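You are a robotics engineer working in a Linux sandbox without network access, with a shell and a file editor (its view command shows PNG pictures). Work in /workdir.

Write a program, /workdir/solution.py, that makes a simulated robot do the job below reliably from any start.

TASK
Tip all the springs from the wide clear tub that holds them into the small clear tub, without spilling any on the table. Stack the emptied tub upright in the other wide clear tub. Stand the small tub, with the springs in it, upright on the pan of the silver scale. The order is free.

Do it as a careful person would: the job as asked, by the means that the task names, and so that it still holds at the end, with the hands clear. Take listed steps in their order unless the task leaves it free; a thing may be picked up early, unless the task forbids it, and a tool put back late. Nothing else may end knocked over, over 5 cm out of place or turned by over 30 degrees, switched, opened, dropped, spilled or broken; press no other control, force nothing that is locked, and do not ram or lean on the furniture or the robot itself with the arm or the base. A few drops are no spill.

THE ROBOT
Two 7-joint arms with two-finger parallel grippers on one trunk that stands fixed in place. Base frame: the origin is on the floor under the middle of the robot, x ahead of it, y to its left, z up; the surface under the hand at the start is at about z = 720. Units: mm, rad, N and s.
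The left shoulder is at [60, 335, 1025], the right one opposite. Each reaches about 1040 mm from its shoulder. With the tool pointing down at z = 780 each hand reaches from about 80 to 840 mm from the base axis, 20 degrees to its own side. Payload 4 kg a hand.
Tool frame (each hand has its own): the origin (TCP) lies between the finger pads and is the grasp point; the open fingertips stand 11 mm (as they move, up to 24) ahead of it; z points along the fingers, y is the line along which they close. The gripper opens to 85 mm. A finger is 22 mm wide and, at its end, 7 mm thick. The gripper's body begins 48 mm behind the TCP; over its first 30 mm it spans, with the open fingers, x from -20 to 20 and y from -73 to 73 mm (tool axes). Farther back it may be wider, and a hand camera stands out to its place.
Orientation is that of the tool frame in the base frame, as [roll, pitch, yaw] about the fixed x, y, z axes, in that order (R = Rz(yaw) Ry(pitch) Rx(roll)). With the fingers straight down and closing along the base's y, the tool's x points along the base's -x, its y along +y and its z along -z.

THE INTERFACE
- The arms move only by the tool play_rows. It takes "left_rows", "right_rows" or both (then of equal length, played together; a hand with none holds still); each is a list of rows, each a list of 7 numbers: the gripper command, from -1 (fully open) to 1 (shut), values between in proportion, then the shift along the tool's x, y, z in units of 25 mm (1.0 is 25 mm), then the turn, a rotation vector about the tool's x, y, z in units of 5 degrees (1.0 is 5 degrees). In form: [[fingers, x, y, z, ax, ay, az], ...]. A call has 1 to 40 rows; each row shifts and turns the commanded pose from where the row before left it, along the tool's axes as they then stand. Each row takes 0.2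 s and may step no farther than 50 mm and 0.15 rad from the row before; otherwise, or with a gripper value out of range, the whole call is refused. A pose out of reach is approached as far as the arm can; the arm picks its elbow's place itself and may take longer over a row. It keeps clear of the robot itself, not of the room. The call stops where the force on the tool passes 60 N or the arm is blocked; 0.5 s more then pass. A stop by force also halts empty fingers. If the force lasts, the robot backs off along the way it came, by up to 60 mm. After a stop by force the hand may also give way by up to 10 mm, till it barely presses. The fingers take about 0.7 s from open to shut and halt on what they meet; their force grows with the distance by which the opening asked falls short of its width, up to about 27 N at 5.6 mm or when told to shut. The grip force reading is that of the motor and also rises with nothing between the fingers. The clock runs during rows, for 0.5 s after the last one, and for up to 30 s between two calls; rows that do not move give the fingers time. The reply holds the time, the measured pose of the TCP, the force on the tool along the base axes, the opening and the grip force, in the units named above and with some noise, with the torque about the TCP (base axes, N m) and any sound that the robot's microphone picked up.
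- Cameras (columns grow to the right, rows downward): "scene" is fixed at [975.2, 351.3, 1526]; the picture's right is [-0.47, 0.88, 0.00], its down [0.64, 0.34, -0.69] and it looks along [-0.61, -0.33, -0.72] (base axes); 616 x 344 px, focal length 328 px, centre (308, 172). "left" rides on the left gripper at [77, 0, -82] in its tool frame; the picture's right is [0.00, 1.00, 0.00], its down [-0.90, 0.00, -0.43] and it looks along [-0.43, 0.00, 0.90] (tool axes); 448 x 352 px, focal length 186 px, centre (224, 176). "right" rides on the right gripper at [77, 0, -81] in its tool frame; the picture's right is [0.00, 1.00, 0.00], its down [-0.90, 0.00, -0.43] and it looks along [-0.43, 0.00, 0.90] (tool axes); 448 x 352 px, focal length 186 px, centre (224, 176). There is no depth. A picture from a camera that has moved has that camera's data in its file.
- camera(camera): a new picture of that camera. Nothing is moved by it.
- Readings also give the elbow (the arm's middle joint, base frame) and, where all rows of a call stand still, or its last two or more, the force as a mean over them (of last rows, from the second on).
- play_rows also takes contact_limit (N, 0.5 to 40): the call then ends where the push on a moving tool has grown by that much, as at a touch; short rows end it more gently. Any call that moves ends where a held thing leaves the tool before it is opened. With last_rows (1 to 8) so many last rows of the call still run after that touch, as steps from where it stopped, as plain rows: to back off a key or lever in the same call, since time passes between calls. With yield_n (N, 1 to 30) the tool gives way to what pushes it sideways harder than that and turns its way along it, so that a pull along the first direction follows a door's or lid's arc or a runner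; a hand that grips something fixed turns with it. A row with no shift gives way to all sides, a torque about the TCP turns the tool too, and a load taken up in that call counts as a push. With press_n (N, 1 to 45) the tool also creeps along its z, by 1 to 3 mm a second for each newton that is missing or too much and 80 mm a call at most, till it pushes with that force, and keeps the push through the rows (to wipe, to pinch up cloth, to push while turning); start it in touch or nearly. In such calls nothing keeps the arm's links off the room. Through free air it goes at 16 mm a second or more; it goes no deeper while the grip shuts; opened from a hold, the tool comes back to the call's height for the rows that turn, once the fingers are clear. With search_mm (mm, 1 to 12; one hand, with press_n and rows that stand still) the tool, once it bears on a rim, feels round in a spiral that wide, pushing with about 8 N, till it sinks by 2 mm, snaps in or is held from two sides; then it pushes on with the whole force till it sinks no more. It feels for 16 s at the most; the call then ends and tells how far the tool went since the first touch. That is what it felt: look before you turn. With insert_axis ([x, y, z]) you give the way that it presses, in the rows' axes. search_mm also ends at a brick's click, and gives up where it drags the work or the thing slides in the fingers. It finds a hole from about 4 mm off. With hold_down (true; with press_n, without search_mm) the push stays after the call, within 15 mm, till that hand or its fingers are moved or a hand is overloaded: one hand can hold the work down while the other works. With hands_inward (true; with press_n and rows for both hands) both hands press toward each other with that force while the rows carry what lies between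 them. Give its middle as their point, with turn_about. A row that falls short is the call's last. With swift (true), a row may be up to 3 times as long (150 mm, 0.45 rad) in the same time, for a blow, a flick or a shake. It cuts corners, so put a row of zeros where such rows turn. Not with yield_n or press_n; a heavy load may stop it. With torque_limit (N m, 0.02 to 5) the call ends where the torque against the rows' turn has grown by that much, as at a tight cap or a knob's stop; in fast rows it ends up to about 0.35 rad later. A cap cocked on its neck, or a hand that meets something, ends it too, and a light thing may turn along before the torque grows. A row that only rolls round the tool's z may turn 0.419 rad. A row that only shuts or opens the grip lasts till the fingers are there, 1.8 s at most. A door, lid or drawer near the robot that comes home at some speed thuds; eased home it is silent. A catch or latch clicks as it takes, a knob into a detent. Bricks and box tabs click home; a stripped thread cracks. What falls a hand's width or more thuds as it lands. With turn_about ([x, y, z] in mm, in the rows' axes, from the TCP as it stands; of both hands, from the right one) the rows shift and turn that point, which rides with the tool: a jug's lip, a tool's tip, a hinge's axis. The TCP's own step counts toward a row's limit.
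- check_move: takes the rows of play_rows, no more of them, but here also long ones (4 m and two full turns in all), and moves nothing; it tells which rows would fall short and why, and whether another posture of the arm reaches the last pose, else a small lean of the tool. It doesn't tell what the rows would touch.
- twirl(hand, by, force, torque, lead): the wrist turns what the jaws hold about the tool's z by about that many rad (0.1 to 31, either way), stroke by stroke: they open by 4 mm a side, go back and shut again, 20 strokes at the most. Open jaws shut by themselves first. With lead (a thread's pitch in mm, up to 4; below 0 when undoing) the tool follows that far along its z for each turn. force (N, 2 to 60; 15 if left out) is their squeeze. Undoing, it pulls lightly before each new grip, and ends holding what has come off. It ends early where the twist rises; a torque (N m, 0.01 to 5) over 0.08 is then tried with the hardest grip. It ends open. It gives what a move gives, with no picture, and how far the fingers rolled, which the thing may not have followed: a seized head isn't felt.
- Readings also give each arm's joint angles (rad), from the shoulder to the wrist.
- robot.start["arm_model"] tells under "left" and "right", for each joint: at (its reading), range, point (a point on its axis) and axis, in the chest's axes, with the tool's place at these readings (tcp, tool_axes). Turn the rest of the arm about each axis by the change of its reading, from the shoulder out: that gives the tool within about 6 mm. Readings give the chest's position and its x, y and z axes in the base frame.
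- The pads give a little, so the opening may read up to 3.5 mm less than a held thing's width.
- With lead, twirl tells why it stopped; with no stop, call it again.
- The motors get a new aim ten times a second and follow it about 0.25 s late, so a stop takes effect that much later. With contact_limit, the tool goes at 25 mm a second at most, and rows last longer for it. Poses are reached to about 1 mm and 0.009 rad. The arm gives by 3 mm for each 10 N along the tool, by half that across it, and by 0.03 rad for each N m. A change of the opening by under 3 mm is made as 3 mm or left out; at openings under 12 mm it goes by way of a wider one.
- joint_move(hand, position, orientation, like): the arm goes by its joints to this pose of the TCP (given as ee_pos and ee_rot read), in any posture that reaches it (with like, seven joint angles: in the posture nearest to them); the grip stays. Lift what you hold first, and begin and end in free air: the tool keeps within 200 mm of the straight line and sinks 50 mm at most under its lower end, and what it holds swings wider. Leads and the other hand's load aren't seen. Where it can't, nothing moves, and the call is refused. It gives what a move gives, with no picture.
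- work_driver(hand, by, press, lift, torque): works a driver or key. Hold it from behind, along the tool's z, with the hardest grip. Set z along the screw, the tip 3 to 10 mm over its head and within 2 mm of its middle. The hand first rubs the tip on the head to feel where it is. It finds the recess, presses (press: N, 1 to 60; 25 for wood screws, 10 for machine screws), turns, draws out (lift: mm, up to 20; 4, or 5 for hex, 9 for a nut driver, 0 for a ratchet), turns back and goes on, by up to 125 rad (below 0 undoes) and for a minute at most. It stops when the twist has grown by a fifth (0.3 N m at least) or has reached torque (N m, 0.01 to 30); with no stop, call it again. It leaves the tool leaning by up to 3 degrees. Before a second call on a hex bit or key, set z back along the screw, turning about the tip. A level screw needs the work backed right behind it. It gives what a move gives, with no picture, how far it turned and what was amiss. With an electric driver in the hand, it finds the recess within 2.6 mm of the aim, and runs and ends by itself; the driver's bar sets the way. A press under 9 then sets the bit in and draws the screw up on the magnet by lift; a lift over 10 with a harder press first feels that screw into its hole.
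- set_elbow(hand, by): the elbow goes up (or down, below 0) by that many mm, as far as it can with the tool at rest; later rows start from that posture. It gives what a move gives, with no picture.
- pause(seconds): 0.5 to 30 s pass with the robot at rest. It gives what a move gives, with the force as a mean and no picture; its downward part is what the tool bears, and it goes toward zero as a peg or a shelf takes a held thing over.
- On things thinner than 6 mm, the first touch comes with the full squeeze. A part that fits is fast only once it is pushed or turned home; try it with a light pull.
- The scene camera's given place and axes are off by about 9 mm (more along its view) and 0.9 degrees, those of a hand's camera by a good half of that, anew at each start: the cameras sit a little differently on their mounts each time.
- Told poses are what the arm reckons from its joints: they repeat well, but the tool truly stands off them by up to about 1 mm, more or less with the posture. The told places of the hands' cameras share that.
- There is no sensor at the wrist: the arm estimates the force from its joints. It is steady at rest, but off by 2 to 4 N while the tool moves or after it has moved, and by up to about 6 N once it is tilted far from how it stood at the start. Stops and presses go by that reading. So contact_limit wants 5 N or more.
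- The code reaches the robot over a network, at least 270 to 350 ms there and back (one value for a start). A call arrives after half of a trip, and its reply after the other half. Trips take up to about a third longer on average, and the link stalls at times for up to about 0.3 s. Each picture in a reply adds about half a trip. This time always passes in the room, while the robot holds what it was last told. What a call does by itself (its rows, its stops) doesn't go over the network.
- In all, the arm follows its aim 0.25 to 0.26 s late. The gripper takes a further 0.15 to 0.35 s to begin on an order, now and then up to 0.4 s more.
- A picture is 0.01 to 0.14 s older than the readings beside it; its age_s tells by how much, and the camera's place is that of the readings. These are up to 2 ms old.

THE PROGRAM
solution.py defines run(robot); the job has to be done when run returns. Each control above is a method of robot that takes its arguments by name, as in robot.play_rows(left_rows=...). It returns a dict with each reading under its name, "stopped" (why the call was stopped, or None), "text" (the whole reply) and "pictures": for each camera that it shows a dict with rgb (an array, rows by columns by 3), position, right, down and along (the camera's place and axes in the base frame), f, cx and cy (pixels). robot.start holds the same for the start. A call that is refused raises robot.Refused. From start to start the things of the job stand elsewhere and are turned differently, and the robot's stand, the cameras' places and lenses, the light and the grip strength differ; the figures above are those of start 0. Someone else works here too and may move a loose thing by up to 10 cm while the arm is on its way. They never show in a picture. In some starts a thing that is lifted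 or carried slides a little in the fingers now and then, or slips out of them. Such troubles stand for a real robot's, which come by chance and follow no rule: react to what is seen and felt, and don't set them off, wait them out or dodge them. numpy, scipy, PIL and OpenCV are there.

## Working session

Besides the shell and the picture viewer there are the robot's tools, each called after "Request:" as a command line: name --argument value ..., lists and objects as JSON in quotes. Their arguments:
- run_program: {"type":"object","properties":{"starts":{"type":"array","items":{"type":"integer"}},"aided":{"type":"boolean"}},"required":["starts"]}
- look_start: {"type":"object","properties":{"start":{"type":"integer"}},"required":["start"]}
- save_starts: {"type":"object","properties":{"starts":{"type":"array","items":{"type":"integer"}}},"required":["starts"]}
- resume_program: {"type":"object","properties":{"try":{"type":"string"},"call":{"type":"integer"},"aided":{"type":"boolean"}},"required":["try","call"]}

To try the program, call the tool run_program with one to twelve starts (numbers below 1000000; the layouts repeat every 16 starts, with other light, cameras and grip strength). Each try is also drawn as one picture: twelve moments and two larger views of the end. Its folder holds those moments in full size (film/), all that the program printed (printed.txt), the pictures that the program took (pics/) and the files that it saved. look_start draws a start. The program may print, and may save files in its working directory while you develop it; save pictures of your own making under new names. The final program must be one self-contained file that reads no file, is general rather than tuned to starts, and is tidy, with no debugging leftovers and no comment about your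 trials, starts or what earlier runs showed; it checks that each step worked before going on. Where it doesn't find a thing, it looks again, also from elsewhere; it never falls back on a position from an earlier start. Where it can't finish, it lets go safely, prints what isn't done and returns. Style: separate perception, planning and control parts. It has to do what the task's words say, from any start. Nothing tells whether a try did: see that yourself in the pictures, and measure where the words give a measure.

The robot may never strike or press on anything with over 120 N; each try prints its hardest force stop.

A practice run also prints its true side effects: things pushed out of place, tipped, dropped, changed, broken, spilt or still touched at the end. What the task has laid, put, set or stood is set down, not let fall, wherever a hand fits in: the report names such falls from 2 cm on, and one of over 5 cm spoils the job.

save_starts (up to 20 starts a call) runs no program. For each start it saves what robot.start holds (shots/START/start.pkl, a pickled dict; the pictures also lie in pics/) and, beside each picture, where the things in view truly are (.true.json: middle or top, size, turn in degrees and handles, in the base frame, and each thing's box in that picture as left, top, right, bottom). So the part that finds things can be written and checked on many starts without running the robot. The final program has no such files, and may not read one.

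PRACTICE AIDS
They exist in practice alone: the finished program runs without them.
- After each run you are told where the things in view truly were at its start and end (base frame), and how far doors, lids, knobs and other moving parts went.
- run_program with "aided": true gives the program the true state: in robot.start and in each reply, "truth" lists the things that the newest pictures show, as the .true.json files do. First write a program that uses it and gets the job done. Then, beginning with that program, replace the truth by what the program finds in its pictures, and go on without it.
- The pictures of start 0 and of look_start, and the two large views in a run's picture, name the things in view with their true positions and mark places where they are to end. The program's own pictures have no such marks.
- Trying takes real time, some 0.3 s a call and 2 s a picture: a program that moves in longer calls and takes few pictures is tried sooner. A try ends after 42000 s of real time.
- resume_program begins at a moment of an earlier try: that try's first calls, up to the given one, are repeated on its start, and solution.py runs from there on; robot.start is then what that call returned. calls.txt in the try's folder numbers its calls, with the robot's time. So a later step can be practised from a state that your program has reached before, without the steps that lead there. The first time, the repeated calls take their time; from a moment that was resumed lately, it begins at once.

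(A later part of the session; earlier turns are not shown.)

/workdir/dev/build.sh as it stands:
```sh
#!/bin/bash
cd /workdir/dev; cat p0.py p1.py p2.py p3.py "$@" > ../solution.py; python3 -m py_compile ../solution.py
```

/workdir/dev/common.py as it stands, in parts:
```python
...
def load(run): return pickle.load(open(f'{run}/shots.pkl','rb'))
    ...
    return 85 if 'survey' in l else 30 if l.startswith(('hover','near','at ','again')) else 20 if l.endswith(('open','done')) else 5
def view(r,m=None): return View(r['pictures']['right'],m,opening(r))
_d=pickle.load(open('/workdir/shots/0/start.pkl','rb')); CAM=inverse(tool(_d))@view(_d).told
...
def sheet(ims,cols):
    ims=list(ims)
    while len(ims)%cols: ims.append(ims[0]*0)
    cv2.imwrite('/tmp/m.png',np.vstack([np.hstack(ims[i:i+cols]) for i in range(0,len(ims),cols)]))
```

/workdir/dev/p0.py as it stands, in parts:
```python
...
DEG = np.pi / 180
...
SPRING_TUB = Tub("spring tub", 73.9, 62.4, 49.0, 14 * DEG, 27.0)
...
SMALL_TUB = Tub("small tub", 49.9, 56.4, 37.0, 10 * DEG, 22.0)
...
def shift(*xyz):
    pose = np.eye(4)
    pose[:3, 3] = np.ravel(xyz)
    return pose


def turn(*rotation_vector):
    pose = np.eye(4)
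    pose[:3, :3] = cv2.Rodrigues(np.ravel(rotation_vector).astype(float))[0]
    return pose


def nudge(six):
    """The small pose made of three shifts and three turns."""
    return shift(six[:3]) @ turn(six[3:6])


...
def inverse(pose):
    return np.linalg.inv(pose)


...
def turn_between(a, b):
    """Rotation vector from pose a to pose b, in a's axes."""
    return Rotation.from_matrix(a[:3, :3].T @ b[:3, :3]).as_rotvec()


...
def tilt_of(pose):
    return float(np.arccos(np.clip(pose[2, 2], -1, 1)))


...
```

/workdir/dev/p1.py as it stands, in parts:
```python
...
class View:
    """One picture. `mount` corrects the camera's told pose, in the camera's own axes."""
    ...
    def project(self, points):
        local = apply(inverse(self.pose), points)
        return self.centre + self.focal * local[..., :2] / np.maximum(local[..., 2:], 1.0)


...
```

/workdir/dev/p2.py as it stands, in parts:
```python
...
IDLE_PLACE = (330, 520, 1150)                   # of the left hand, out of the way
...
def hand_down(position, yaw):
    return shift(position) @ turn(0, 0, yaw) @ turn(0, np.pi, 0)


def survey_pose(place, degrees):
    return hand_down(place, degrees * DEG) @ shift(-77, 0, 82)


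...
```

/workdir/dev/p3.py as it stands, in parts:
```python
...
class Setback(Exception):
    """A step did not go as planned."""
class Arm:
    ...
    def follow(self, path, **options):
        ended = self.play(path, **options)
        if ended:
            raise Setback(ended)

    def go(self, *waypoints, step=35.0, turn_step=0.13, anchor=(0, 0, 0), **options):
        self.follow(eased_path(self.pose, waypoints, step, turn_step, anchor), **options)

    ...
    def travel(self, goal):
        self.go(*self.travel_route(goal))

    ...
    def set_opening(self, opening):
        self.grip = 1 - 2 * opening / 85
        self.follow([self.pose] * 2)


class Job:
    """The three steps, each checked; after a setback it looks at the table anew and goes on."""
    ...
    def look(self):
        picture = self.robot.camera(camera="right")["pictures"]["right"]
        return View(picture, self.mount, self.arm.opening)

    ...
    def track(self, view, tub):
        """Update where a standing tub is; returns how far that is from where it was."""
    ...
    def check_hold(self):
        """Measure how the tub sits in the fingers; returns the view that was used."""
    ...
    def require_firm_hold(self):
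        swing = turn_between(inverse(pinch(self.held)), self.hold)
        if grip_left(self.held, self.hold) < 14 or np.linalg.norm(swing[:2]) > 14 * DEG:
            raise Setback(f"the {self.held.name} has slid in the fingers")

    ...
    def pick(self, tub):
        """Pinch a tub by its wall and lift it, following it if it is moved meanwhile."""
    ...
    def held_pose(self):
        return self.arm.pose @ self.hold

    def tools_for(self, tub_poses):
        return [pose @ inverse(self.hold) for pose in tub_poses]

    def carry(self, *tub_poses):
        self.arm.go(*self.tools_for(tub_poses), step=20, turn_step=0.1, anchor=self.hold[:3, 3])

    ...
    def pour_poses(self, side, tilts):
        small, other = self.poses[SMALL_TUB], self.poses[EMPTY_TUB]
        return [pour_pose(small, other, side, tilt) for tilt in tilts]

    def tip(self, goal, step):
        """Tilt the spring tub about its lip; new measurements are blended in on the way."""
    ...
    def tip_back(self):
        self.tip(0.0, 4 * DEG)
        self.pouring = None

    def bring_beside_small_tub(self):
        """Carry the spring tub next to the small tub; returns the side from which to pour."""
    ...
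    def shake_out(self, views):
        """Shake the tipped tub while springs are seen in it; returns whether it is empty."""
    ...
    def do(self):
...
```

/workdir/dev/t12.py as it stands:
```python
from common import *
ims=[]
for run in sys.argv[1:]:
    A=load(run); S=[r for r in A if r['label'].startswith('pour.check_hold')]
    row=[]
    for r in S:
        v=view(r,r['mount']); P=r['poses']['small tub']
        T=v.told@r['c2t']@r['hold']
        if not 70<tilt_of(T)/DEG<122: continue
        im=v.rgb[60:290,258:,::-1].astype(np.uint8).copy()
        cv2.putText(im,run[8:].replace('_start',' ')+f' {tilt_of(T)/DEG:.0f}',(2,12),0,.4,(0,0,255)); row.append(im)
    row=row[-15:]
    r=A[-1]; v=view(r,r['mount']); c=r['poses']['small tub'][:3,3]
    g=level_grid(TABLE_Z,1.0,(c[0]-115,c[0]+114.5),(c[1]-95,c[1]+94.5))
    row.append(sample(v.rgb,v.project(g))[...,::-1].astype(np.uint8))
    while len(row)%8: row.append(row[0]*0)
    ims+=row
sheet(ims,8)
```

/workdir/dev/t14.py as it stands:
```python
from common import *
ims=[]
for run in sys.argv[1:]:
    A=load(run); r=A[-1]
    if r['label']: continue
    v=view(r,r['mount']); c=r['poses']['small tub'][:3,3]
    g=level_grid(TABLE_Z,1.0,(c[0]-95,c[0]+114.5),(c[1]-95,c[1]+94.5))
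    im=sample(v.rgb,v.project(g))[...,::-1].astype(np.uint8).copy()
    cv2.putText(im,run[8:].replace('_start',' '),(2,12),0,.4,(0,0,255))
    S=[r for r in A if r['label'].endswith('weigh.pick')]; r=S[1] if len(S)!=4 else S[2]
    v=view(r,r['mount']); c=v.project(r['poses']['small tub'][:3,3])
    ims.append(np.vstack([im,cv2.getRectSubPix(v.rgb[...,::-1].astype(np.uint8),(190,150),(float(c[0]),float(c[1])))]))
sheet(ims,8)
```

View /tmp/m.png

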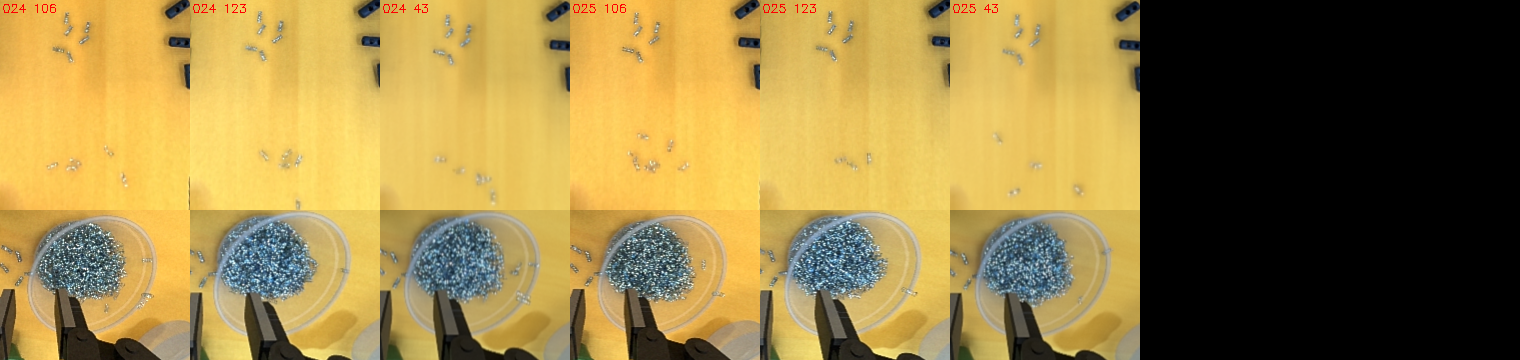

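```bash
cd /workdir/dev && sed -i 's/^JIG, ROLL.*/JIG, ROLL, STEP, SIDE_OFF = 8.0, 4.0, 0.105, -12.0/' e8.py && cat > e9.py <<'E'

_tip2 = Job.tip
def _tip3(self, goal, step):
    if goal == 0 and getattr(self, 'there', 0):
        self.idle_arm.go(shift(0, 0, 200) @ self.idle_arm.pose, shift(0, 450, 200) @ self.idle_arm.pose, hand_down(IDLE_PLACE, 45 * DEG)); self.there = 0
    _tip2(self, goal, step)
    if 45 * DEG < goal and not getattr(self, 'there', 0):
        s = self.poses[SMALL_TUB][:3, 3]
        p = survey_pose((s[0] + 175, s[1] - 50, 920), 90)
        self.idle_arm.set_opening(0)
        self.idle_arm.go(shift(0, 450, 200) @ p, shift(0, 0, 200) @ p, p); self.there = 1
    if 70 * DEG < goal < 113 * DEG: self.robot.camera(camera='left')
Job.tip = _tip3
E
./build.sh rec.py e8.py e9.py
cat > t15.py <<'E'
from common import *
ims=[]
for run in sys.argv[1:]:
    S=[r for r in load(run) if 'left' in r['pictures']][-11:]
    for k,r in enumerate(S[1:9]):
        v=View(r['pictures']['left']); c=v.project(r['poses']['small tub'][:3,3]+[25,0,0])
        im=cv2.getRectSubPix(v.rgb[...,::-1].astype(np.uint8),(190,170),(float(c[0]),float(c[1])))
        cv2.putText(im,run[8:].replace('_start',' ')+f' {76+4*k}',(2,12),0,.4,(0,0,255)); ims.append(im)
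sheet(ims,8)
E
```

```text
(no output)
```

Request:
run_program --starts '[106,123,43]' --aided true

```text
start 106: the program ran to its end; ended at 307 s after 120 calls; force stops 0; side effects: none; picture: runs/026_start106/film.png
truly, at the start (base frame, mm): clear spring tub middle [272.0, 189.0, 751.0], turned 4.0 degrees; small packing tub middle [380.0, -138.0, 748.0], turned 180.0 degrees; empty clear tub middle [577.0, -224.0, 751.0], turned -67.0 degrees; small scale pan top [690.0, 2.0, 738.0], turned 180.0 degrees; cord lock barrel middle [401.0, 147.0, 725.0], turned 165.0 degrees; cord lock barrel middle [444.0, 189.0, 725.0], turned -124.0 degrees; cord lock barrel middle [463.0, 204.0, 725.0], turned -46.0 degrees; cord lock barrel middle [483.0, 203.0, 725.0], turned 14.0 degrees; cord lock barrel middle [363.0, -48.0, 725.0], turned -85.0 degrees; small scale tare button middle [635.0, 106.0, 739.0], slid to -0.0 (shut 0.0, open 2.0); cord lock barrel middle [495.0, 237.0, 731.0], turned 115.0 degrees; cord lock barrel middle [502.0, 276.0, 750.0], turned 127.0 degrees; cord lock barrel middle [521.0, 279.0, 752.0], turned -160.0 degrees; cord lock barrel middle [475.0, 236.0, 725.0], turned -37.0 degrees; cord lock barrel middle [514.0, 254.0, 737.0], turned -25.0 degrees; cord lock barrel middle [290.0, 20.0, 725.0], turned 180.0 degrees
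truly, at the end (base frame, mm): clear spring tub middle [577.0, -224.0, 775.0], turned -45.0 degrees; small packing tub middle [689.0, 2.0, 766.0], turned 177.0 degrees; empty clear tub middle [576.0, -225.0, 751.0], turned -67.0 degrees; small scale pan top [690.0, 2.0, 738.0], turned 180.0 degrees; steel spring middle [327.0, -151.0, 722.0], turned -144.0 degrees; steel spring middle [314.0, -148.0, 722.0], turned -104.0 degrees; steel spring middle [318.0, -166.0, 722.0], turned 55.0 degrees; steel spring middle [305.0, -168.0, 722.0], turned 83.0 degrees; cord lock barrel middle [363.0, -48.0, 725.0], turned -85.0 degrees; cord lock barrel middle [330.0, -56.0, 725.0], turned -5.0 degrees; cord lock barrel middle [297.0, -61.0, 725.0], turned -145.0 degrees; cord lock button middle [349.0, -281.0, 729.0], slid to -0.0 (shut 0.0, open 5.0); cord lock barrel middle [289.0, -26.0, 725.0], turned 93.0 degrees; finished cord lock middle [338.0, -285.0, 729.0], turned 108.0 degrees; cord lock plunger middle [453.0, 0.0, 723.0], turned 111.0 degrees; cord lock plunger middle [498.0, -13.0, 723.0], turned -136.0 degrees
truly, parts that move: small scale tare button slides from 0 (shut) to 2 (open) mm: -0 at the start, -0 to -0 on the way, -0 at the end; cord lock button slides from 0 (shut) to 5 (open) mm: -0 at the start, -0 to -0 on the way, -0 at the end
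Done.

start 123: the program crashed; ended at 99 s after 45 calls; force stops 0; side effects: none; picture: runs/026_start123/film.png
truly, at the start (base frame, mm): clear spring tub middle [334.0, 229.0, 751.0], turned -179.0 degrees; small packing tub middle [430.0, -138.0, 748.0], turned 180.0 degrees; empty clear tub middle [679.0, -220.0, 751.0], turned -91.0 degrees; small scale pan top [740.0, 2.0, 738.0], turned 180.0 degrees; cord lock barrel middle [451.0, 147.0, 725.0], turned 165.0 degrees; cord lock barrel middle [494.0, 189.0, 725.0], turned -124.0 degrees; cord lock barrel middle [513.0, 204.0, 725.0], turned -46.0 degrees; cord lock barrel middle [340.0, 20.0, 725.0], turned 180.0 degrees; cord lock barrel middle [533.0, 203.0, 725.0], turned 14.0 degrees; finished cord lock middle [388.0, -285.0, 729.0], turned 108.0 degrees; cord lock barrel middle [413.0, -48.0, 725.0], turned -85.0 degrees; finished cord lock middle [345.0, -285.0, 729.0], turned 62.0 degrees; cord lock barrel middle [545.0, 237.0, 731.0], turned 115.0 degrees; cord lock barrel middle [525.0, 236.0, 725.0], turned -37.0 degrees; green parts tray middle [345.0, -305.0, 737.0], turned -178.0 degrees; cord lock barrel middle [380.0, -56.0, 725.0], turned -5.0 degrees
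truly, at the end (base frame, mm): clear spring tub middle [448.0, -50.0, 758.0], turned 38.0 degrees; small packing tub middle [425.0, -174.0, 748.0], turned -176.0 degrees; empty clear tub middle [679.0, -220.0, 751.0], turned -91.0 degrees; small scale pan top [740.0, 2.0, 738.0], turned 180.0 degrees; cord lock barrel middle [413.0, -48.0, 725.0], turned -85.0 degrees; cord lock plunger middle [503.0, 0.0, 723.0], turned 111.0 degrees; cord lock barrel middle [380.0, -56.0, 725.0], turned -5.0 degrees; cord lock plunger middle [519.0, 60.0, 723.0], turned -127.0 degrees; cord lock barrel middle [340.0, 20.0, 725.0], turned 180.0 degrees; cord lock plunger middle [538.0, 42.0, 723.0], turned 8.0 degrees; cord lock plunger middle [548.0, -13.0, 723.0], turned -136.0 degrees; cord lock barrel middle [339.0, -26.0, 725.0], turned 93.0 degrees; cord lock plunger middle [553.0, 25.0, 723.0], turned -8.0 degrees; cord lock barrel middle [347.0, -61.0, 725.0], turned -145.0 degrees; cord lock plunger middle [551.0, 61.0, 723.0], turned -67.0 degrees; cord lock plunger middle [479.0, 136.0, 723.0], turned -40.0 degrees
truly, parts that move: small scale tare button slides from 0 (shut) to 2 (open) mm: -0 at the start, -0 to -0 on the way, -0 at the end
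Setback: the arm fell short
Setback: the arm fell short
Setback: the arm fell short
Setback: the arm fell short
Setback: the arm fell short
Setback: the arm fell short
Setback: the arm fell short
Setback: the arm fell short
Setback: the arm fell short
Not done: the springs are not all tipped into the small tub; the emptied tub is not stacked in the other wide tub; the small tub is not on the scale's pan
Traceback (most recent call last):
  File "solution.py", line 1240, in run
    try: globals().get('experiment', Job.do)(job[0])
         ~~~~~~~~~~~~~~~~~~~~~~~~~~~~~~~~~~~^^^^^^^^
  File "solution.py", line 1272, in experiment
    job.do(); was = was[0]
                    ~~~^^^
IndexError: list index out of range

start 43: the program crashed; ended at 97 s after 45 calls; force stops 0; side effects: none; picture: runs/026_start43/film.png
truly, at the start (base frame, mm): clear spring tub middle [334.0, 229.0, 751.0], turned -179.0 degrees; small packing tub middle [430.0, -137.0, 748.0], turned -180.0 degrees; empty clear tub middle [679.0, -220.0, 751.0], turned -91.0 degrees; small scale pan top [740.0, 2.0, 738.0], turned 180.0 degrees; cord lock barrel middle [451.0, 147.0, 725.0], turned 165.0 degrees; cord lock barrel middle [494.0, 189.0, 725.0], turned -123.0 degrees; cord lock barrel middle [340.0, 20.0, 725.0], turned -180.0 degrees; cord lock barrel middle [513.0, 204.0, 725.0], turned -46.0 degrees; finished cord lock middle [388.0, -285.0, 729.0], turned 108.0 degrees; cord lock barrel middle [413.0, -48.0, 725.0], turned -85.0 degrees; cord lock barrel middle [533.0, 203.0, 725.0], turned 14.0 degrees; finished cord lock middle [345.0, -285.0, 729.0], turned 62.0 degrees; green parts tray middle [345.0, -305.0, 737.0], turned -178.0 degrees; cord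 lock barrel middle [380.0, -56.0, 725.0], turned -5.0 degrees; finished cord lock middle [388.0, -325.0, 729.0], turned 77.0 degrees; cord lock barrel middle [339.0, -26.0, 725.0], turned 93.0 degrees
truly, at the end (base frame, mm): clear spring tub middle [447.0, -46.0, 758.0], turned 36.0 degrees; small packing tub middle [426.0, -173.0, 748.0], turned -177.0 degrees; empty clear tub middle [679.0, -220.0, 751.0], turned -91.0 degrees; small scale pan top [740.0, 2.0, 738.0], turned 180.0 degrees; cord lock barrel middle [412.0, -48.0, 725.0], turned -85.0 degrees; cord lock plunger middle [503.0, 0.0, 723.0], turned 111.0 degrees; cord lock barrel middle [380.0, -56.0, 725.0], turned -5.0 degrees; cord lock plunger middle [519.0, 60.0, 723.0], turned -127.0 degrees; cord lock plunger middle [538.0, 42.0, 723.0], turned 8.0 degrees; cord lock barrel middle [340.0, 20.0, 725.0], turned -180.0 degrees; cord lock plunger middle [548.0, -13.0, 723.0], turned -136.0 degrees; cord lock barrel middle [339.0, -26.0, 725.0], turned 93.0 degrees; cord lock plunger middle [553.0, 26.0, 723.0], turned -8.0 degrees; cord lock barrel middle [347.0, -60.0, 725.0], turned -145.0 degrees; cord lock plunger middle [551.0, 61.0, 723.0], turned -67.0 degrees; cord lock plunger middle [479.0, 136.0, 723.0], turned -40.0 degrees
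truly, parts that move: small scale tare button slides from 0 (shut) to 2 (open) mm: -0 at the start, -0 to -0 on the way, -0 at the end
Setback: the arm fell short
Setback: the arm fell short
Setback: the arm fell short
Setback: the arm fell short
Setback: the arm fell short
Setback: the arm fell short
Setback: the arm fell short
Setback: the arm fell short
Setback: the arm fell short
Not done: the springs are not all tipped into the small tub; the emptied tub is not stacked in the other wide tub; the small tub is not on the scale's pan
Traceback (most recent call last):
  File "solution.py", line 1240, in run
    try: globals().get('experiment', Job.do)(job[0])
         ~~~~~~~~~~~~~~~~~~~~~~~~~~~~~~~~~~~^^^^^^^^
  File "solution.py", line 1272, in experiment
    job.do(); was = was[0]
                    ~~~^^^
IndexError: list index out of range
```

```bash
cd /workdir/dev && python3 t15.py ../runs/026* && cp /tmp/m.png /tmp/a.png && python3 t14.py ../runs/026* && python3 -c "
import cv2,numpy as np
cv2.imwrite('/tmp/m.png',np.vstack([cv2.imread('/tmp/a.png'),cv2.imread('/tmp/m.png')]))"
```

```text
(no output)
```

View /tmp/m.png

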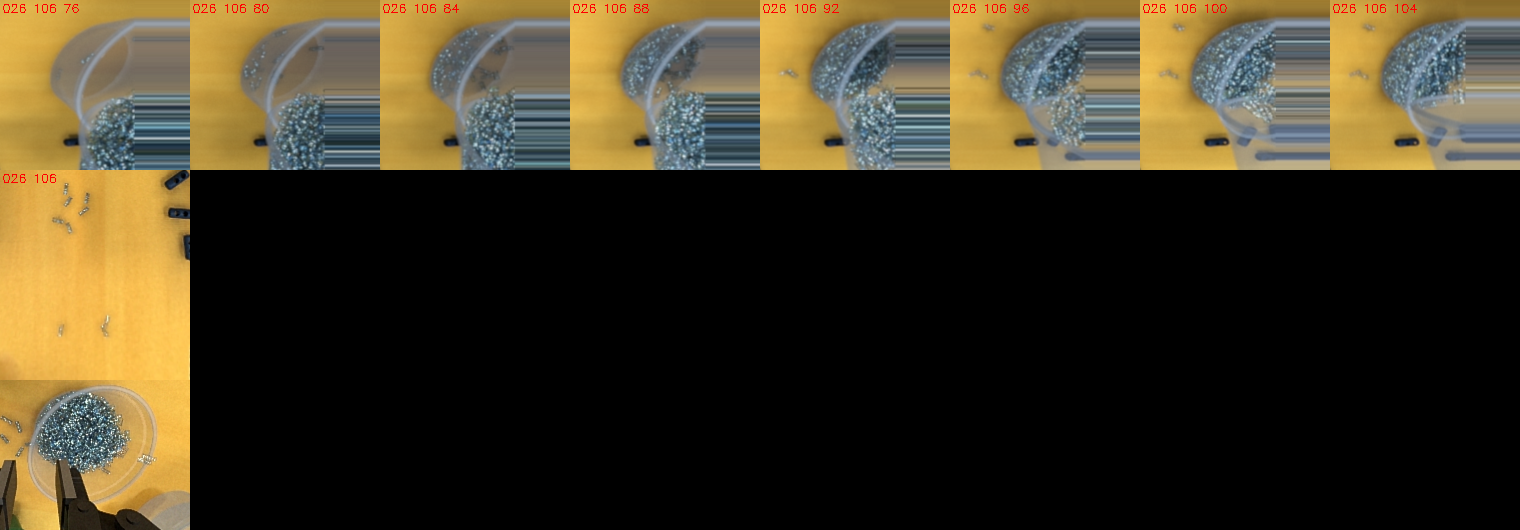

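```bash
cd /workdir/dev && tail -16 ../runs/026_start43/log.txt | cut -c1-330
```

```text
   belief oth[679, -222, 783]/0 sma[430, -138, 777]/0 held mid[444, -47, 836]/30 depth 27.6 swing [-1.3, -2.6, -2.1]
32 pour t 67.1 [441.3, -31.4, 910.6] F [-1.7, -1.1, -1.5] o 4.8 q [-0.2, 0.6, -0.7, 1.9, -0.4, 0.6, -0.1]
33 pour t 69.3 [329.8, 520.1, 1149.5] F [1.0, 0.3, -1.4] o 0.0 q [-0.4, 0.0, 0.3, 1.5, -0.0, 1.6, 3.0]
34 pour t 75.5 [606.3, -41.1, 1035.5] F [0.6, -0.6, 0.8] o 0.0 q [0.6, 1.1, 0.2, 0.0, -0.2, 2.0, 1.0]
35 free_the_hand t 78.2 [442.9, 8.1, 887.1] F [-0.1, -0.4, -0.7] o 4.8 q [0.5, 0.6, -0.2, 1.6, 0.1, 0.9, -0.7]
36 free_the_hand t 79.2 [443.1, 8.1, 887.2] F [-0.1, -0.3, -0.7] o 4.8 q [0.5, 0.6, -0.2, 1.6, 0.1, 0.9, -0.7]
37 free_the_hand t 84.0 [442.0, 8.4, 817.3] F [-0.9, 0.4, 0.8] o 4.8 q [0.6, 0.7, -0.2, 1.6, 0.1, 0.8, -0.7] stopped in row 20 (right hand): the force on the tool changed by as much as was asked; the commanded pose now lies on the row's line, as far along as the tool got
38 free_the_hand.let_go t 85.7 [442.7, 6.6, 816.8] F [0.1, 0.3, -0.8] o 15.9 q [0.6, 0.7, -0.2, 1.6, 0.1, 0.8, -0.7]
39 free_the_hand.let_go t 90.2 [443.5, 0.1, 906.9] F [-1.3, -0.4, -0.9] o 15.9 q [0.1, 0.8, -1.0, 1.5, 0.7, 1.2, -1.2]
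40 survey t 91.2 [443.5, 0.1, 906.5] F [-1.3, -0.5, -0.9] o 15.9 q [0.1, 0.8, -1.0, 1.5, 0.7, 1.2, -1.2]
41 survey t 92.2 [443.5, 0.1, 906.6] F [-1.3, -0.6, -0.9] o 15.9 q [0.1, 0.8, -1.0, 1.5, 0.7, 1.2, -1.2]
42 survey t 93.3 [443.5, 0.1, 906.6] F [-1.3, -0.5, -0.9] o 15.9 q [0.1, 0.8, -1.0, 1.5, 0.7, 1.2, -1.2]
43 survey t 94.3 [443.5, 0.1, 906.6] F [-1.3, -0.5, -0.9] o 15.9 q [0.1, 0.8, -1.0, 1.5, 0.7, 1.2, -1.2]
44 survey t 95.3 [443.5, 0.1, 906.6] F [-1.4, -0.5, -0.9] o 15.9 q [0.1, 0.8, -1.0, 1.5, 0.7, 1.2, -1.2]
45  t 96.4 [443.5, 0.1, 906.6] F [-1.3, -0.5, -0.9] o 15.9 q [0.1, 0.8, -1.0, 1.5, 0.7, 1.2, -1.2]
   belief oth[679, -222, 783]/0 spr[333, 228, 783]/0 sma[430, -138, 777]/0 pan [736.5   0.  738. ]
```

```bash
cd /workdir/dev && cat > e8.py <<'E'

JIG, ROLL, SIDE_OFF = 8.0, 4.0, -12.0
PLAN = [(30, 2, 0), (50, 2, 0), (72, 1, 0), (78, .16, 1), (83, .135, 1), (88, .135, 1), (42, 1.5, 1), (72, 1, 0), (79, .19, 1), (85, .16, 1), (90, .135, 1), (95, .135, 1), (102, .19, 1), (112, .3, 1), (128, 1, 0), (134, 1, 0), (140, 1, 0)]
POUR_TILTS = np.array([p[0] for p in PLAN]) * DEG
_pp = pour_pose
def pour_pose(small, other, heading, tilt):
    return _pp(small, other, heading, tilt) @ shift(0, SIDE_OFF, 0)
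def _tip(self, goal, step, on=0):
    side, tilt = self.pouring
    tilts = np.linspace(tilt, goal, min(41, int(np.ceil(abs(goal - tilt) / step)) + 2))
    tubs = self.pour_poses(side, tilts)
    way = np.array([np.cos(side), np.sin(side), 0])
    swing = on * (-1.0) ** np.arange(len(tubs)); swing[[0, -1]] = 0
    path = self.tools_for([shift(way * JIG * s + (0, 0, abs(s) * 4 * (t < 65 * DEG))) @ p @ turn(0, 0, ROLL * DEG * s) for s, p, t in zip(swing, tubs, tilts)])
    error = inverse(path[0]) @ self.arm.pose
    six = np.append(error[:3, 3], turn_between(path[0], self.arm.pose))
    fade = np.clip(1 - np.arange(len(path)) / min(5, len(path) - 1), 0, 1)
    path = [pose @ nudge(share * six) for pose, share in zip(path, fade)][1:]
    try:
        self.arm.follow(path)
    finally:
        self.pouring = side, tilt_of(self.held_pose())
Job.tip = _tip
def _pour(self):
    self.pick(SPRING_TUB)
    side = self.bring_beside_small_tub()
    self.require_firm_hold()
    self.carry(*self.pour_poses(side, [0.0]))
    self.pouring, self.pour_begun = (side, 0.0), True
    views = []
    for tilt, step, on in PLAN:
        self.require_firm_hold()
        self.tip(tilt * DEG, step * DEG, on)
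        views.append(self.check_hold())
        if self.track(views[-1], SMALL_TUB) > 15:
            raise Setback("the small tub has moved")
    self.poured = True
    self.emptied = self.shake_out(views[-3:])
    self.tip_back()
def pour(self): _pour(self)
Job.pour = pour
def experiment(job):
    _w = job.weigh; was = []
    def weigh(): was.append(job.poses[SMALL_TUB][:3, 3].copy()); _w()
    job.weigh = weigh
    job.do(); was = was[0]
    job.arm.travel(survey_pose((was[0] - 70, was[1], 930), 0))
    job.arm.set_opening(85)
    job.poses[SMALL_TUB] = shift(was)
    job.look()
E
./build.sh rec.py e8.py; sed -i 's/if not 70<tilt_of/if not 40<tilt_of/' t12.py
cat > both.sh <<'E'
python3 t12.py $1 && cp /tmp/m.png /tmp/a.png && shift && python3 t14.py "$@" && python3 -c "
import cv2,numpy as np
cv2.imwrite('/tmp/m.png',np.vstack([cv2.imread('/tmp/a.png'),cv2.imread('/tmp/m.png')]))"
E
for r in 021_start106 022_start43 024_start43 025_start43 025_start123 026_start106; do echo $r $(grep -o "depth [0-9.]*" ../runs/$r/log.txt | head -22 | cut -c7-); done
```

```text
021_start106 26.9 26.6 27.9 27.2 27.4 27.5 27.3 27.1 27.3 27.2 27.1 26.6 26.4 26.2 26.3 26.6 26.1 26.4 25.3 25.6 25.9 26.3
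022_start43 26.7 28.0 28.4 28.5 28.6 28.5 28.1 27.7 27.7 27.7 27.8 27.6 27.4 27.4 26.8 26.5 26.7 26.8 25.4 27.9 26.6 27.7
024_start43 26.7 26.9 27.0 27.3 27.4 27.5 27.3 27.2 27.3 27.4 27.5 27.4 27.1 27.0 27.0 26.7 26.4 26.4 26.7 21.7 27.6 26.8
025_start43 26.8 27.2 27.2 27.4 27.7 27.8 27.5 27.6 27.6 27.6 27.9 28.0 27.7 27.6 27.6 27.3 26.7 26.8 26.8 22.1 22.1 22.5
025_start123 26.8 26.8 26.8 24.9 23.8 23.6 23.3 20.7 17.0 14.4 14.1 13.6 12.6 12.8 26.8 26.8 27.4 32.3 35.7 36.6 36.9 37.2
026_start106 26.4 26.6 28.0 27.1 27.1 26.8 26.6 26.6 26.6 26.6 26.7 26.7 27.0 27.0 27.2 27.2 27.4 27.4 27.5 27.5 27.0 27.0
```

Request:
run_program --starts '[106,123,43]' --aided true

```text
start 106: the program ran to its end; ended at 256 s after 98 calls; force stops 0; side effects: none; picture: runs/027_start106/film.png
truly, at the start (base frame, mm): clear spring tub middle [272.0, 189.0, 751.0], turned 4.0 degrees; small packing tub middle [380.0, -138.0, 748.0], turned 180.0 degrees; empty clear tub middle [577.0, -224.0, 751.0], turned -67.0 degrees; small scale pan top [690.0, 2.0, 738.0], turned 180.0 degrees; cord lock barrel middle [401.0, 147.0, 725.0], turned 165.0 degrees; cord lock barrel middle [444.0, 189.0, 725.0], turned -124.0 degrees; cord lock barrel middle [463.0, 204.0, 725.0], turned -46.0 degrees; cord lock barrel middle [483.0, 203.0, 725.0], turned 14.0 degrees; cord lock barrel middle [363.0, -48.0, 725.0], turned -85.0 degrees; small scale tare button middle [635.0, 106.0, 739.0], slid to -0.0 (shut 0.0, open 2.0); cord lock barrel middle [495.0, 237.0, 731.0], turned 115.0 degrees; cord lock barrel middle [502.0, 276.0, 750.0], turned 127.0 degrees; cord lock barrel middle [521.0, 279.0, 752.0], turned -160.0 degrees; cord lock barrel middle [475.0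, 236.0, 725.0], turned -37.0 degrees; cord lock barrel middle [514.0, 254.0, 737.0], turned -25.0 degrees; cord lock barrel middle [290.0, 20.0, 725.0], turned 180.0 degrees
truly, at the end (base frame, mm): clear spring tub middle [577.0, -224.0, 776.0], turned -48.0 degrees; small packing tub middle [689.0, 1.0, 766.0], turned 177.0 degrees; empty clear tub middle [577.0, -224.0, 751.0], turned -67.0 degrees; small scale pan top [690.0, 2.0, 738.0], turned 180.0 degrees; steel spring middle [327.0, -151.0, 722.0], turned -144.0 degrees; steel spring middle [318.0, -166.0, 722.0], turned 55.0 degrees; steel spring middle [305.0, -168.0, 722.0], turned 83.0 degrees; cord lock barrel middle [363.0, -48.0, 725.0], turned -85.0 degrees; cord lock barrel middle [330.0, -56.0, 725.0], turned -5.0 degrees; cord lock barrel middle [297.0, -61.0, 725.0], turned -145.0 degrees; cord lock button middle [349.0, -281.0, 729.0], slid to -0.0 (shut 0.0, open 5.0); cord lock barrel middle [289.0, -26.0, 725.0], turned 93.0 degrees; finished cord lock middle [338.0, -285.0, 729.0], turned 108.0 degrees; cord lock plunger middle [453.0, 0.0, 723.0], turned 111.0 degrees; cord lock button middle [305.0, -291.0, 729.0], slid to -0.0 (shut 0.0, open 5.0); finished cord lock middle [295.0, -285.0, 729.0], turned 62.0 degrees
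truly, parts that move: small scale tare button slides from 0 (shut) to 2 (open) mm: -0 at the start, -0 to -0 on the way, -0 at the end; cord lock button slides from 0 (shut) to 5 (open) mm: -0 at the start, -0 to -0 on the way, -0 at the end
Done.

start 123: the program ran to its end; ended at 264 s after 104 calls; force stops 0; side effects: none; picture: runs/027_start123/film.png
truly, at the start (base frame, mm): clear spring tub middle [334.0, 229.0, 751.0], turned -179.0 degrees; small packing tub middle [430.0, -138.0, 748.0], turned 180.0 degrees; empty clear tub middle [679.0, -220.0, 751.0], turned -91.0 degrees; small scale pan top [740.0, 2.0, 738.0], turned 180.0 degrees; cord lock barrel middle [451.0, 147.0, 725.0], turned 165.0 degrees; cord lock barrel middle [494.0, 189.0, 725.0], turned -124.0 degrees; cord lock barrel middle [513.0, 204.0, 725.0], turned -46.0 degrees; cord lock barrel middle [340.0, 20.0, 725.0], turned 180.0 degrees; cord lock barrel middle [533.0, 203.0, 725.0], turned 14.0 degrees; finished cord lock middle [388.0, -285.0, 729.0], turned 108.0 degrees; cord lock barrel middle [413.0, -48.0, 725.0], turned -85.0 degrees; finished cord lock middle [345.0, -285.0, 729.0], turned 62.0 degrees; cord lock barrel middle [545.0, 237.0, 731.0], turned 115.0 degrees; cord lock barrel middle [525.0, 236.0, 725.0], turned -37.0 degrees; green parts tray middle [345.0, -305.0, 737.0], turned -178.0 degrees; cord lock barrel middle [380.0, -56.0, 725.0], turned -5.0 degrees
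truly, at the end (base frame, mm): clear spring tub middle [683.0, -218.0, 778.0], turned 127.0 degrees; small packing tub middle [740.0, 2.0, 766.0], turned 180.0 degrees; empty clear tub middle [683.0, -218.0, 751.0], turned -91.0 degrees; small scale pan top [740.0, 2.0, 738.0], turned 180.0 degrees; steel spring middle [387.0, -176.0, 722.0], turned 167.0 degrees; steel spring middle [377.0, -151.0, 722.0], turned -144.0 degrees; steel spring middle [364.0, -148.0, 722.0], turned -104.0 degrees; steel spring middle [368.0, -166.0, 722.0], turned 55.0 degrees; steel spring middle [355.0, -168.0, 722.0], turned 83.0 degrees; cord lock barrel middle [413.0, -48.0, 725.0], turned -85.0 degrees; cord lock barrel middle [380.0, -56.0, 725.0], turned -5.0 degrees; cord lock barrel middle [347.0, -61.0, 725.0], turned -145.0 degrees; cord lock button middle [399.0, -281.0, 729.0], slid to -0.0 (shut 0.0, open 5.0); finished cord lock middle [388.0, -285.0, 729.0], turned 108.0 degrees; cord lock barrel middle [339.0, -26.0, 725.0], turned 93.0 degrees; cord lock plunger middle [503.0, 0.0, 723.0], turned 111.0 degrees
truly, parts that move: small scale tare button slides from 0 (shut) to 2 (open) mm: -0 at the start, -0 to -0 on the way, -0 at the end; cord lock button slides from 0 (shut) to 5 (open) mm: -0 at the start, -0 to -0 on the way, -0 at the end
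Done.

start 43: the program ran to its end; ended at 246 s after 98 calls; force stops 0; side effects: none; picture: runs/027_start43/film.png
truly, at the start (base frame, mm): clear spring tub middle [334.0, 229.0, 751.0], turned -179.0 degrees; small packing tub middle [430.0, -137.0, 748.0], turned -180.0 degrees; empty clear tub middle [679.0, -220.0, 751.0], turned -91.0 degrees; small scale pan top [740.0, 2.0, 738.0], turned 180.0 degrees; cord lock barrel middle [451.0, 147.0, 725.0], turned 165.0 degrees; cord lock barrel middle [494.0, 189.0, 725.0], turned -123.0 degrees; cord lock barrel middle [340.0, 20.0, 725.0], turned -180.0 degrees; cord lock barrel middle [513.0, 204.0, 725.0], turned -46.0 degrees; finished cord lock middle [388.0, -285.0, 729.0], turned 108.0 degrees; cord lock barrel middle [413.0, -48.0, 725.0], turned -85.0 degrees; cord lock barrel middle [533.0, 203.0, 725.0], turned 14.0 degrees; finished cord lock middle [345.0, -285.0, 729.0], turned 62.0 degrees; green parts tray middle [345.0, -305.0, 737.0], turned -178.0 degrees; cord lock barrel middle [380.0, -56.0, 725.0], turned -5.0 degrees; finished cord lock middle [388.0, -325.0, 729.0], turned 77.0 degrees; cord lock barrel middle [339.0, -26.0, 725.0], turned 93.0 degrees
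truly, at the end (base frame, mm): clear spring tub middle [680.0, -221.0, 775.0], turned 133.0 degrees; small packing tub middle [738.0, 1.0, 766.0], turned 180.0 degrees; empty clear tub middle [681.0, -221.0, 751.0], turned -92.0 degrees; small scale pan top [740.0, 2.0, 738.0], turned -180.0 degrees; steel spring middle [394.0, -165.0, 722.0], turned 110.0 degrees; steel spring middle [377.0, -151.0, 722.0], turned -144.0 degrees; steel spring middle [387.0, -176.0, 722.0], turned 167.0 degrees; steel spring middle [365.0, -148.0, 722.0], turned -104.0 degrees; steel spring middle [368.0, -166.0, 722.0], turned 55.0 degrees; steel spring middle [355.0, -168.0, 722.0], turned 83.0 degrees; cord lock barrel middle [413.0, -48.0, 725.0], turned -85.0 degrees; cord lock barrel middle [380.0, -56.0, 725.0], turned -5.0 degrees; cord lock barrel middle [347.0, -60.0, 725.0], turned -145.0 degrees; cord lock button middle [399.0, -281.0, 729.0], slid to -0.0 (shut 0.0, open 5.0); finished cord lock middle [388.0, -285.0, 729.0], turned 108.0 degrees; cord lock barrel middle [339.0, -26.0, 725.0], turned 93.0 degrees
truly, parts that move: small scale tare button slides from 0 (shut) to 2 (open) mm: -0 at the start, -0 to -0 on the way, -0 at the end; cord lock button slides from 0 (shut) to 5 (open) mm: -0 at the start, -0 to -0 on the way, -0 at the end
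Done.
```

```bash
cd /workdir/dev && rm /tmp/m.png; bash both.sh ../runs/027_start106 ../runs/027*
```

```text
(no output)
```

View /tmp/m.png

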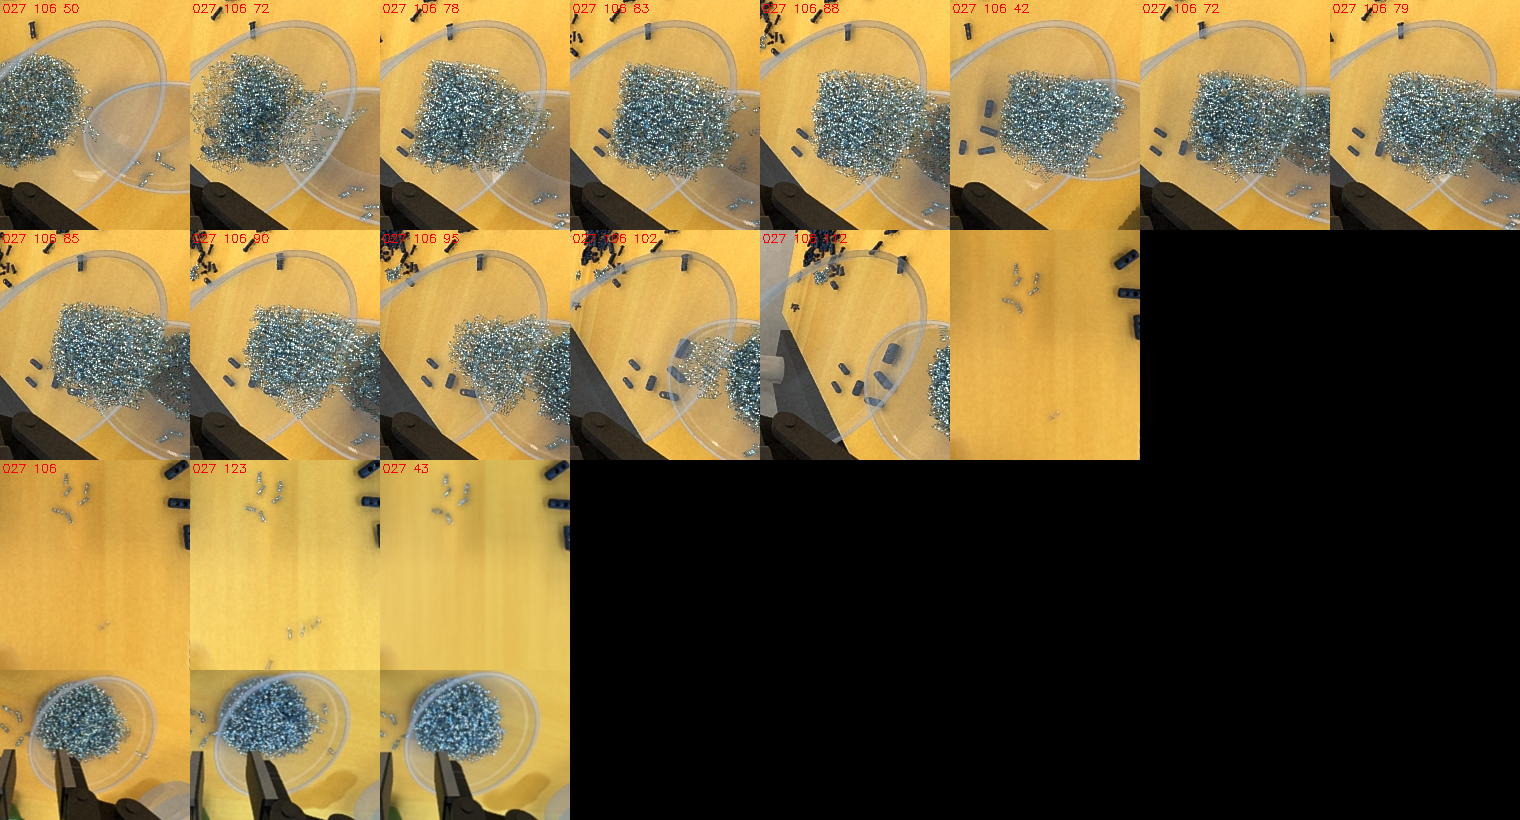

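```bash
cd /workdir/dev && sed -i 's/(42, 1.5, 1), (72, 1, 0)/(12, 3, 0), (50, 3, 0), (72, 1, 0)/' e8.py && ./build.sh rec.py e8.py
```

```text
(no output)
```

Request:
run_program --starts '[106,123,43]' --aided true

```text
start 106: the program ran to its end; ended at 261 s after 100 calls; force stops 0; side effects: none; picture: runs/028_start106/film.png
truly, at the start (base frame, mm): clear spring tub middle [272.0, 189.0, 751.0], turned 4.0 degrees; small packing tub middle [380.0, -138.0, 748.0], turned 180.0 degrees; empty clear tub middle [577.0, -224.0, 751.0], turned -67.0 degrees; small scale pan top [690.0, 2.0, 738.0], turned 180.0 degrees; cord lock barrel middle [401.0, 147.0, 725.0], turned 165.0 degrees; cord lock barrel middle [444.0, 189.0, 725.0], turned -124.0 degrees; cord lock barrel middle [463.0, 204.0, 725.0], turned -46.0 degrees; cord lock barrel middle [483.0, 203.0, 725.0], turned 14.0 degrees; cord lock barrel middle [363.0, -48.0, 725.0], turned -85.0 degrees; small scale tare button middle [635.0, 106.0, 739.0], slid to -0.0 (shut 0.0, open 2.0); cord lock barrel middle [495.0, 237.0, 731.0], turned 115.0 degrees; cord lock barrel middle [502.0, 276.0, 750.0], turned 127.0 degrees; cord lock barrel middle [521.0, 279.0, 752.0], turned -160.0 degrees; cord lock barrel middle [475.0, 236.0, 725.0], turned -37.0 degrees; cord lock barrel middle [514.0, 254.0, 737.0], turned -25.0 degrees; cord lock barrel middle [290.0, 20.0, 725.0], turned 180.0 degrees
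truly, at the end (base frame, mm): clear spring tub middle [578.0, -224.0, 775.0], turned -47.0 degrees; small packing tub middle [688.0, 2.0, 766.0], turned 177.0 degrees; empty clear tub middle [577.0, -224.0, 751.0], turned -69.0 degrees; small scale pan top [690.0, 2.0, 738.0], turned 180.0 degrees; steel spring middle [327.0, -151.0, 722.0], turned -144.0 degrees; steel spring middle [314.0, -148.0, 722.0], turned -104.0 degrees; steel spring middle [318.0, -166.0, 722.0], turned 55.0 degrees; steel spring middle [305.0, -168.0, 722.0], turned 83.0 degrees; cord lock barrel middle [363.0, -48.0, 725.0], turned -85.0 degrees; cord lock barrel middle [330.0, -56.0, 725.0], turned -5.0 degrees; cord lock barrel middle [297.0, -61.0, 725.0], turned -145.0 degrees; cord lock button middle [349.0, -281.0, 729.0], slid to -0.0 (shut 0.0, open 5.0); finished cord lock middle [338.0, -285.0, 729.0], turned 108.0 degrees; cord lock barrel middle [289.0, -26.0, 725.0], turned 93.0 degrees; cord lock plunger middle [453.0, 0.0, 723.0], turned 111.0 degrees; cord lock button middle [305.0, -291.0, 729.0], slid to -0.0 (shut 0.0, open 5.0)
truly, parts that move: small scale tare button slides from 0 (shut) to 2 (open) mm: -0 at the start, -0 to -0 on the way, -0 at the end; cord lock button slides from 0 (shut) to 5 (open) mm: -0 at the start, -0 to -0 on the way, -0 at the end
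Done.

start 123: the program ran to its end; ended at 251 s after 100 calls; force stops 0; side effects: none; picture: runs/028_start123/film.png
truly, at the start (base frame, mm): clear spring tub middle [334.0, 229.0, 751.0], turned -179.0 degrees; small packing tub middle [430.0, -138.0, 748.0], turned 180.0 degrees; empty clear tub middle [679.0, -220.0, 751.0], turned -91.0 degrees; small scale pan top [740.0, 2.0, 738.0], turned 180.0 degrees; cord lock barrel middle [451.0, 147.0, 725.0], turned 165.0 degrees; cord lock barrel middle [494.0, 189.0, 725.0], turned -124.0 degrees; cord lock barrel middle [513.0, 204.0, 725.0], turned -46.0 degrees; cord lock barrel middle [340.0, 20.0, 725.0], turned 180.0 degrees; cord lock barrel middle [533.0, 203.0, 725.0], turned 14.0 degrees; finished cord lock middle [388.0, -285.0, 729.0], turned 108.0 degrees; cord lock barrel middle [413.0, -48.0, 725.0], turned -85.0 degrees; finished cord lock middle [345.0, -285.0, 729.0], turned 62.0 degrees; cord lock barrel middle [545.0, 237.0, 731.0], turned 115.0 degrees; cord lock barrel middle [525.0, 236.0, 725.0], turned -37.0 degrees; green parts tray middle [345.0, -305.0, 737.0], turned -178.0 degrees; cord lock barrel middle [380.0, -56.0, 725.0], turned -5.0 degrees
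truly, at the end (base frame, mm): clear spring tub middle [681.0, -221.0, 777.0], turned 127.0 degrees; small packing tub middle [739.0, 3.0, 766.0], turned -179.0 degrees; empty clear tub middle [681.0, -221.0, 751.0], turned -91.0 degrees; small scale pan top [740.0, 2.0, 738.0], turned 180.0 degrees; steel spring middle [394.0, -165.0, 722.0], turned 110.0 degrees; steel spring middle [377.0, -151.0, 722.0], turned -144.0 degrees; steel spring middle [387.0, -176.0, 722.0], turned 167.0 degrees; steel spring middle [364.0, -148.0, 722.0], turned -104.0 degrees; steel spring middle [368.0, -166.0, 722.0], turned 55.0 degrees; steel spring middle [355.0, -168.0, 722.0], turned 83.0 degrees; cord lock barrel middle [413.0, -48.0, 725.0], turned -85.0 degrees; cord lock barrel middle [380.0, -56.0, 725.0], turned -5.0 degrees; cord lock barrel middle [347.0, -61.0, 725.0], turned -145.0 degrees; cord lock button middle [399.0, -281.0, 729.0], slid to -0.0 (shut 0.0, open 5.0); finished cord lock middle [388.0, -285.0, 729.0], turned 108.0 degrees; cord lock barrel middle [339.0, -26.0, 725.0], turned 93.0 degrees
truly, parts that move: small scale tare button slides from 0 (shut) to 2 (open) mm: -0 at the start, -0 to -0 on the way, -0 at the end; cord lock button slides from 0 (shut) to 5 (open) mm: -0 at the start, -0 to -0 on the way, -0 at the end
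Done.

start 43: the program ran to its end; ended at 250 s after 100 calls; force stops 0; side effects: none; picture: runs/028_start43/film.png
truly, at the start (base frame, mm): clear spring tub middle [334.0, 229.0, 751.0], turned -179.0 degrees; small packing tub middle [430.0, -137.0, 748.0], turned -180.0 degrees; empty clear tub middle [679.0, -220.0, 751.0], turned -91.0 degrees; small scale pan top [740.0, 2.0, 738.0], turned 180.0 degrees; cord lock barrel middle [451.0, 147.0, 725.0], turned 165.0 degrees; cord lock barrel middle [494.0, 189.0, 725.0], turned -123.0 degrees; cord lock barrel middle [340.0, 20.0, 725.0], turned -180.0 degrees; cord lock barrel middle [513.0, 204.0, 725.0], turned -46.0 degrees; finished cord lock middle [388.0, -285.0, 729.0], turned 108.0 degrees; cord lock barrel middle [413.0, -48.0, 725.0], turned -85.0 degrees; cord lock barrel middle [533.0, 203.0, 725.0], turned 14.0 degrees; finished cord lock middle [345.0, -285.0, 729.0], turned 62.0 degrees; green parts tray middle [345.0, -305.0, 737.0], turned -178.0 degrees; cord lock barrel middle [380.0, -56.0, 725.0], turned -5.0 degrees; finished cord lock middle [388.0, -325.0, 729.0], turned 77.0 degrees; cord lock barrel middle [339.0, -26.0, 725.0], turned 93.0 degrees
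truly, at the end (base frame, mm): clear spring tub middle [680.0, -220.0, 775.0], turned 133.0 degrees; small packing tub middle [739.0, 0.0, 766.0], turned 178.0 degrees; empty clear tub middle [680.0, -220.0, 751.0], turned -92.0 degrees; small scale pan top [740.0, 2.0, 738.0], turned 180.0 degrees; steel spring middle [394.0, -165.0, 722.0], turned 110.0 degrees; steel spring middle [377.0, -151.0, 722.0], turned -144.0 degrees; steel spring middle [387.0, -176.0, 722.0], turned 167.0 degrees; steel spring middle [365.0, -148.0, 722.0], turned -104.0 degrees; steel spring middle [368.0, -166.0, 722.0], turned 55.0 degrees; steel spring middle [355.0, -168.0, 722.0], turned 83.0 degrees; cord lock barrel middle [413.0, -48.0, 725.0], turned -85.0 degrees; cord lock barrel middle [380.0, -56.0, 725.0], turned -5.0 degrees; cord lock barrel middle [347.0, -60.0, 725.0], turned -145.0 degrees; cord lock button middle [399.0, -281.0, 729.0], slid to -0.0 (shut 0.0, open 5.0); finished cord lock middle [388.0, -285.0, 729.0], turned 108.0 degrees; cord lock barrel middle [339.0, -26.0, 725.0], turned 93.0 degrees
truly, parts that move: small scale tare button slides from 0 (shut) to 2 (open) mm: -0 at the start, -0 to -0 on the way, -0 at the end; cord lock button slides from 0 (shut) to 5 (open) mm: -0 at the start, -0 to -0 on the way, -0 at the end
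Done.
```

```bash
cd /workdir/dev && cp e8.py e8a.py && sed -i 's/^PLAN = .*/PLAN = [(30, 2, 0), (50, 2, 0), (72, 1, 0), *[(t, .01, 1) for t in (79, 82, 84, 86, 88, 90, 93, 97, 103)], (112, .3, 1), (128, 1, 0), (134, 1, 0), (140, 1, 0)]/; s/^JIG, ROLL.*/JIG, ROLL, SIDE_OFF = 10.0, 4.0, -12.0/' e8.py && ./build.sh rec.py e8.py
```

```text
(no output)
```

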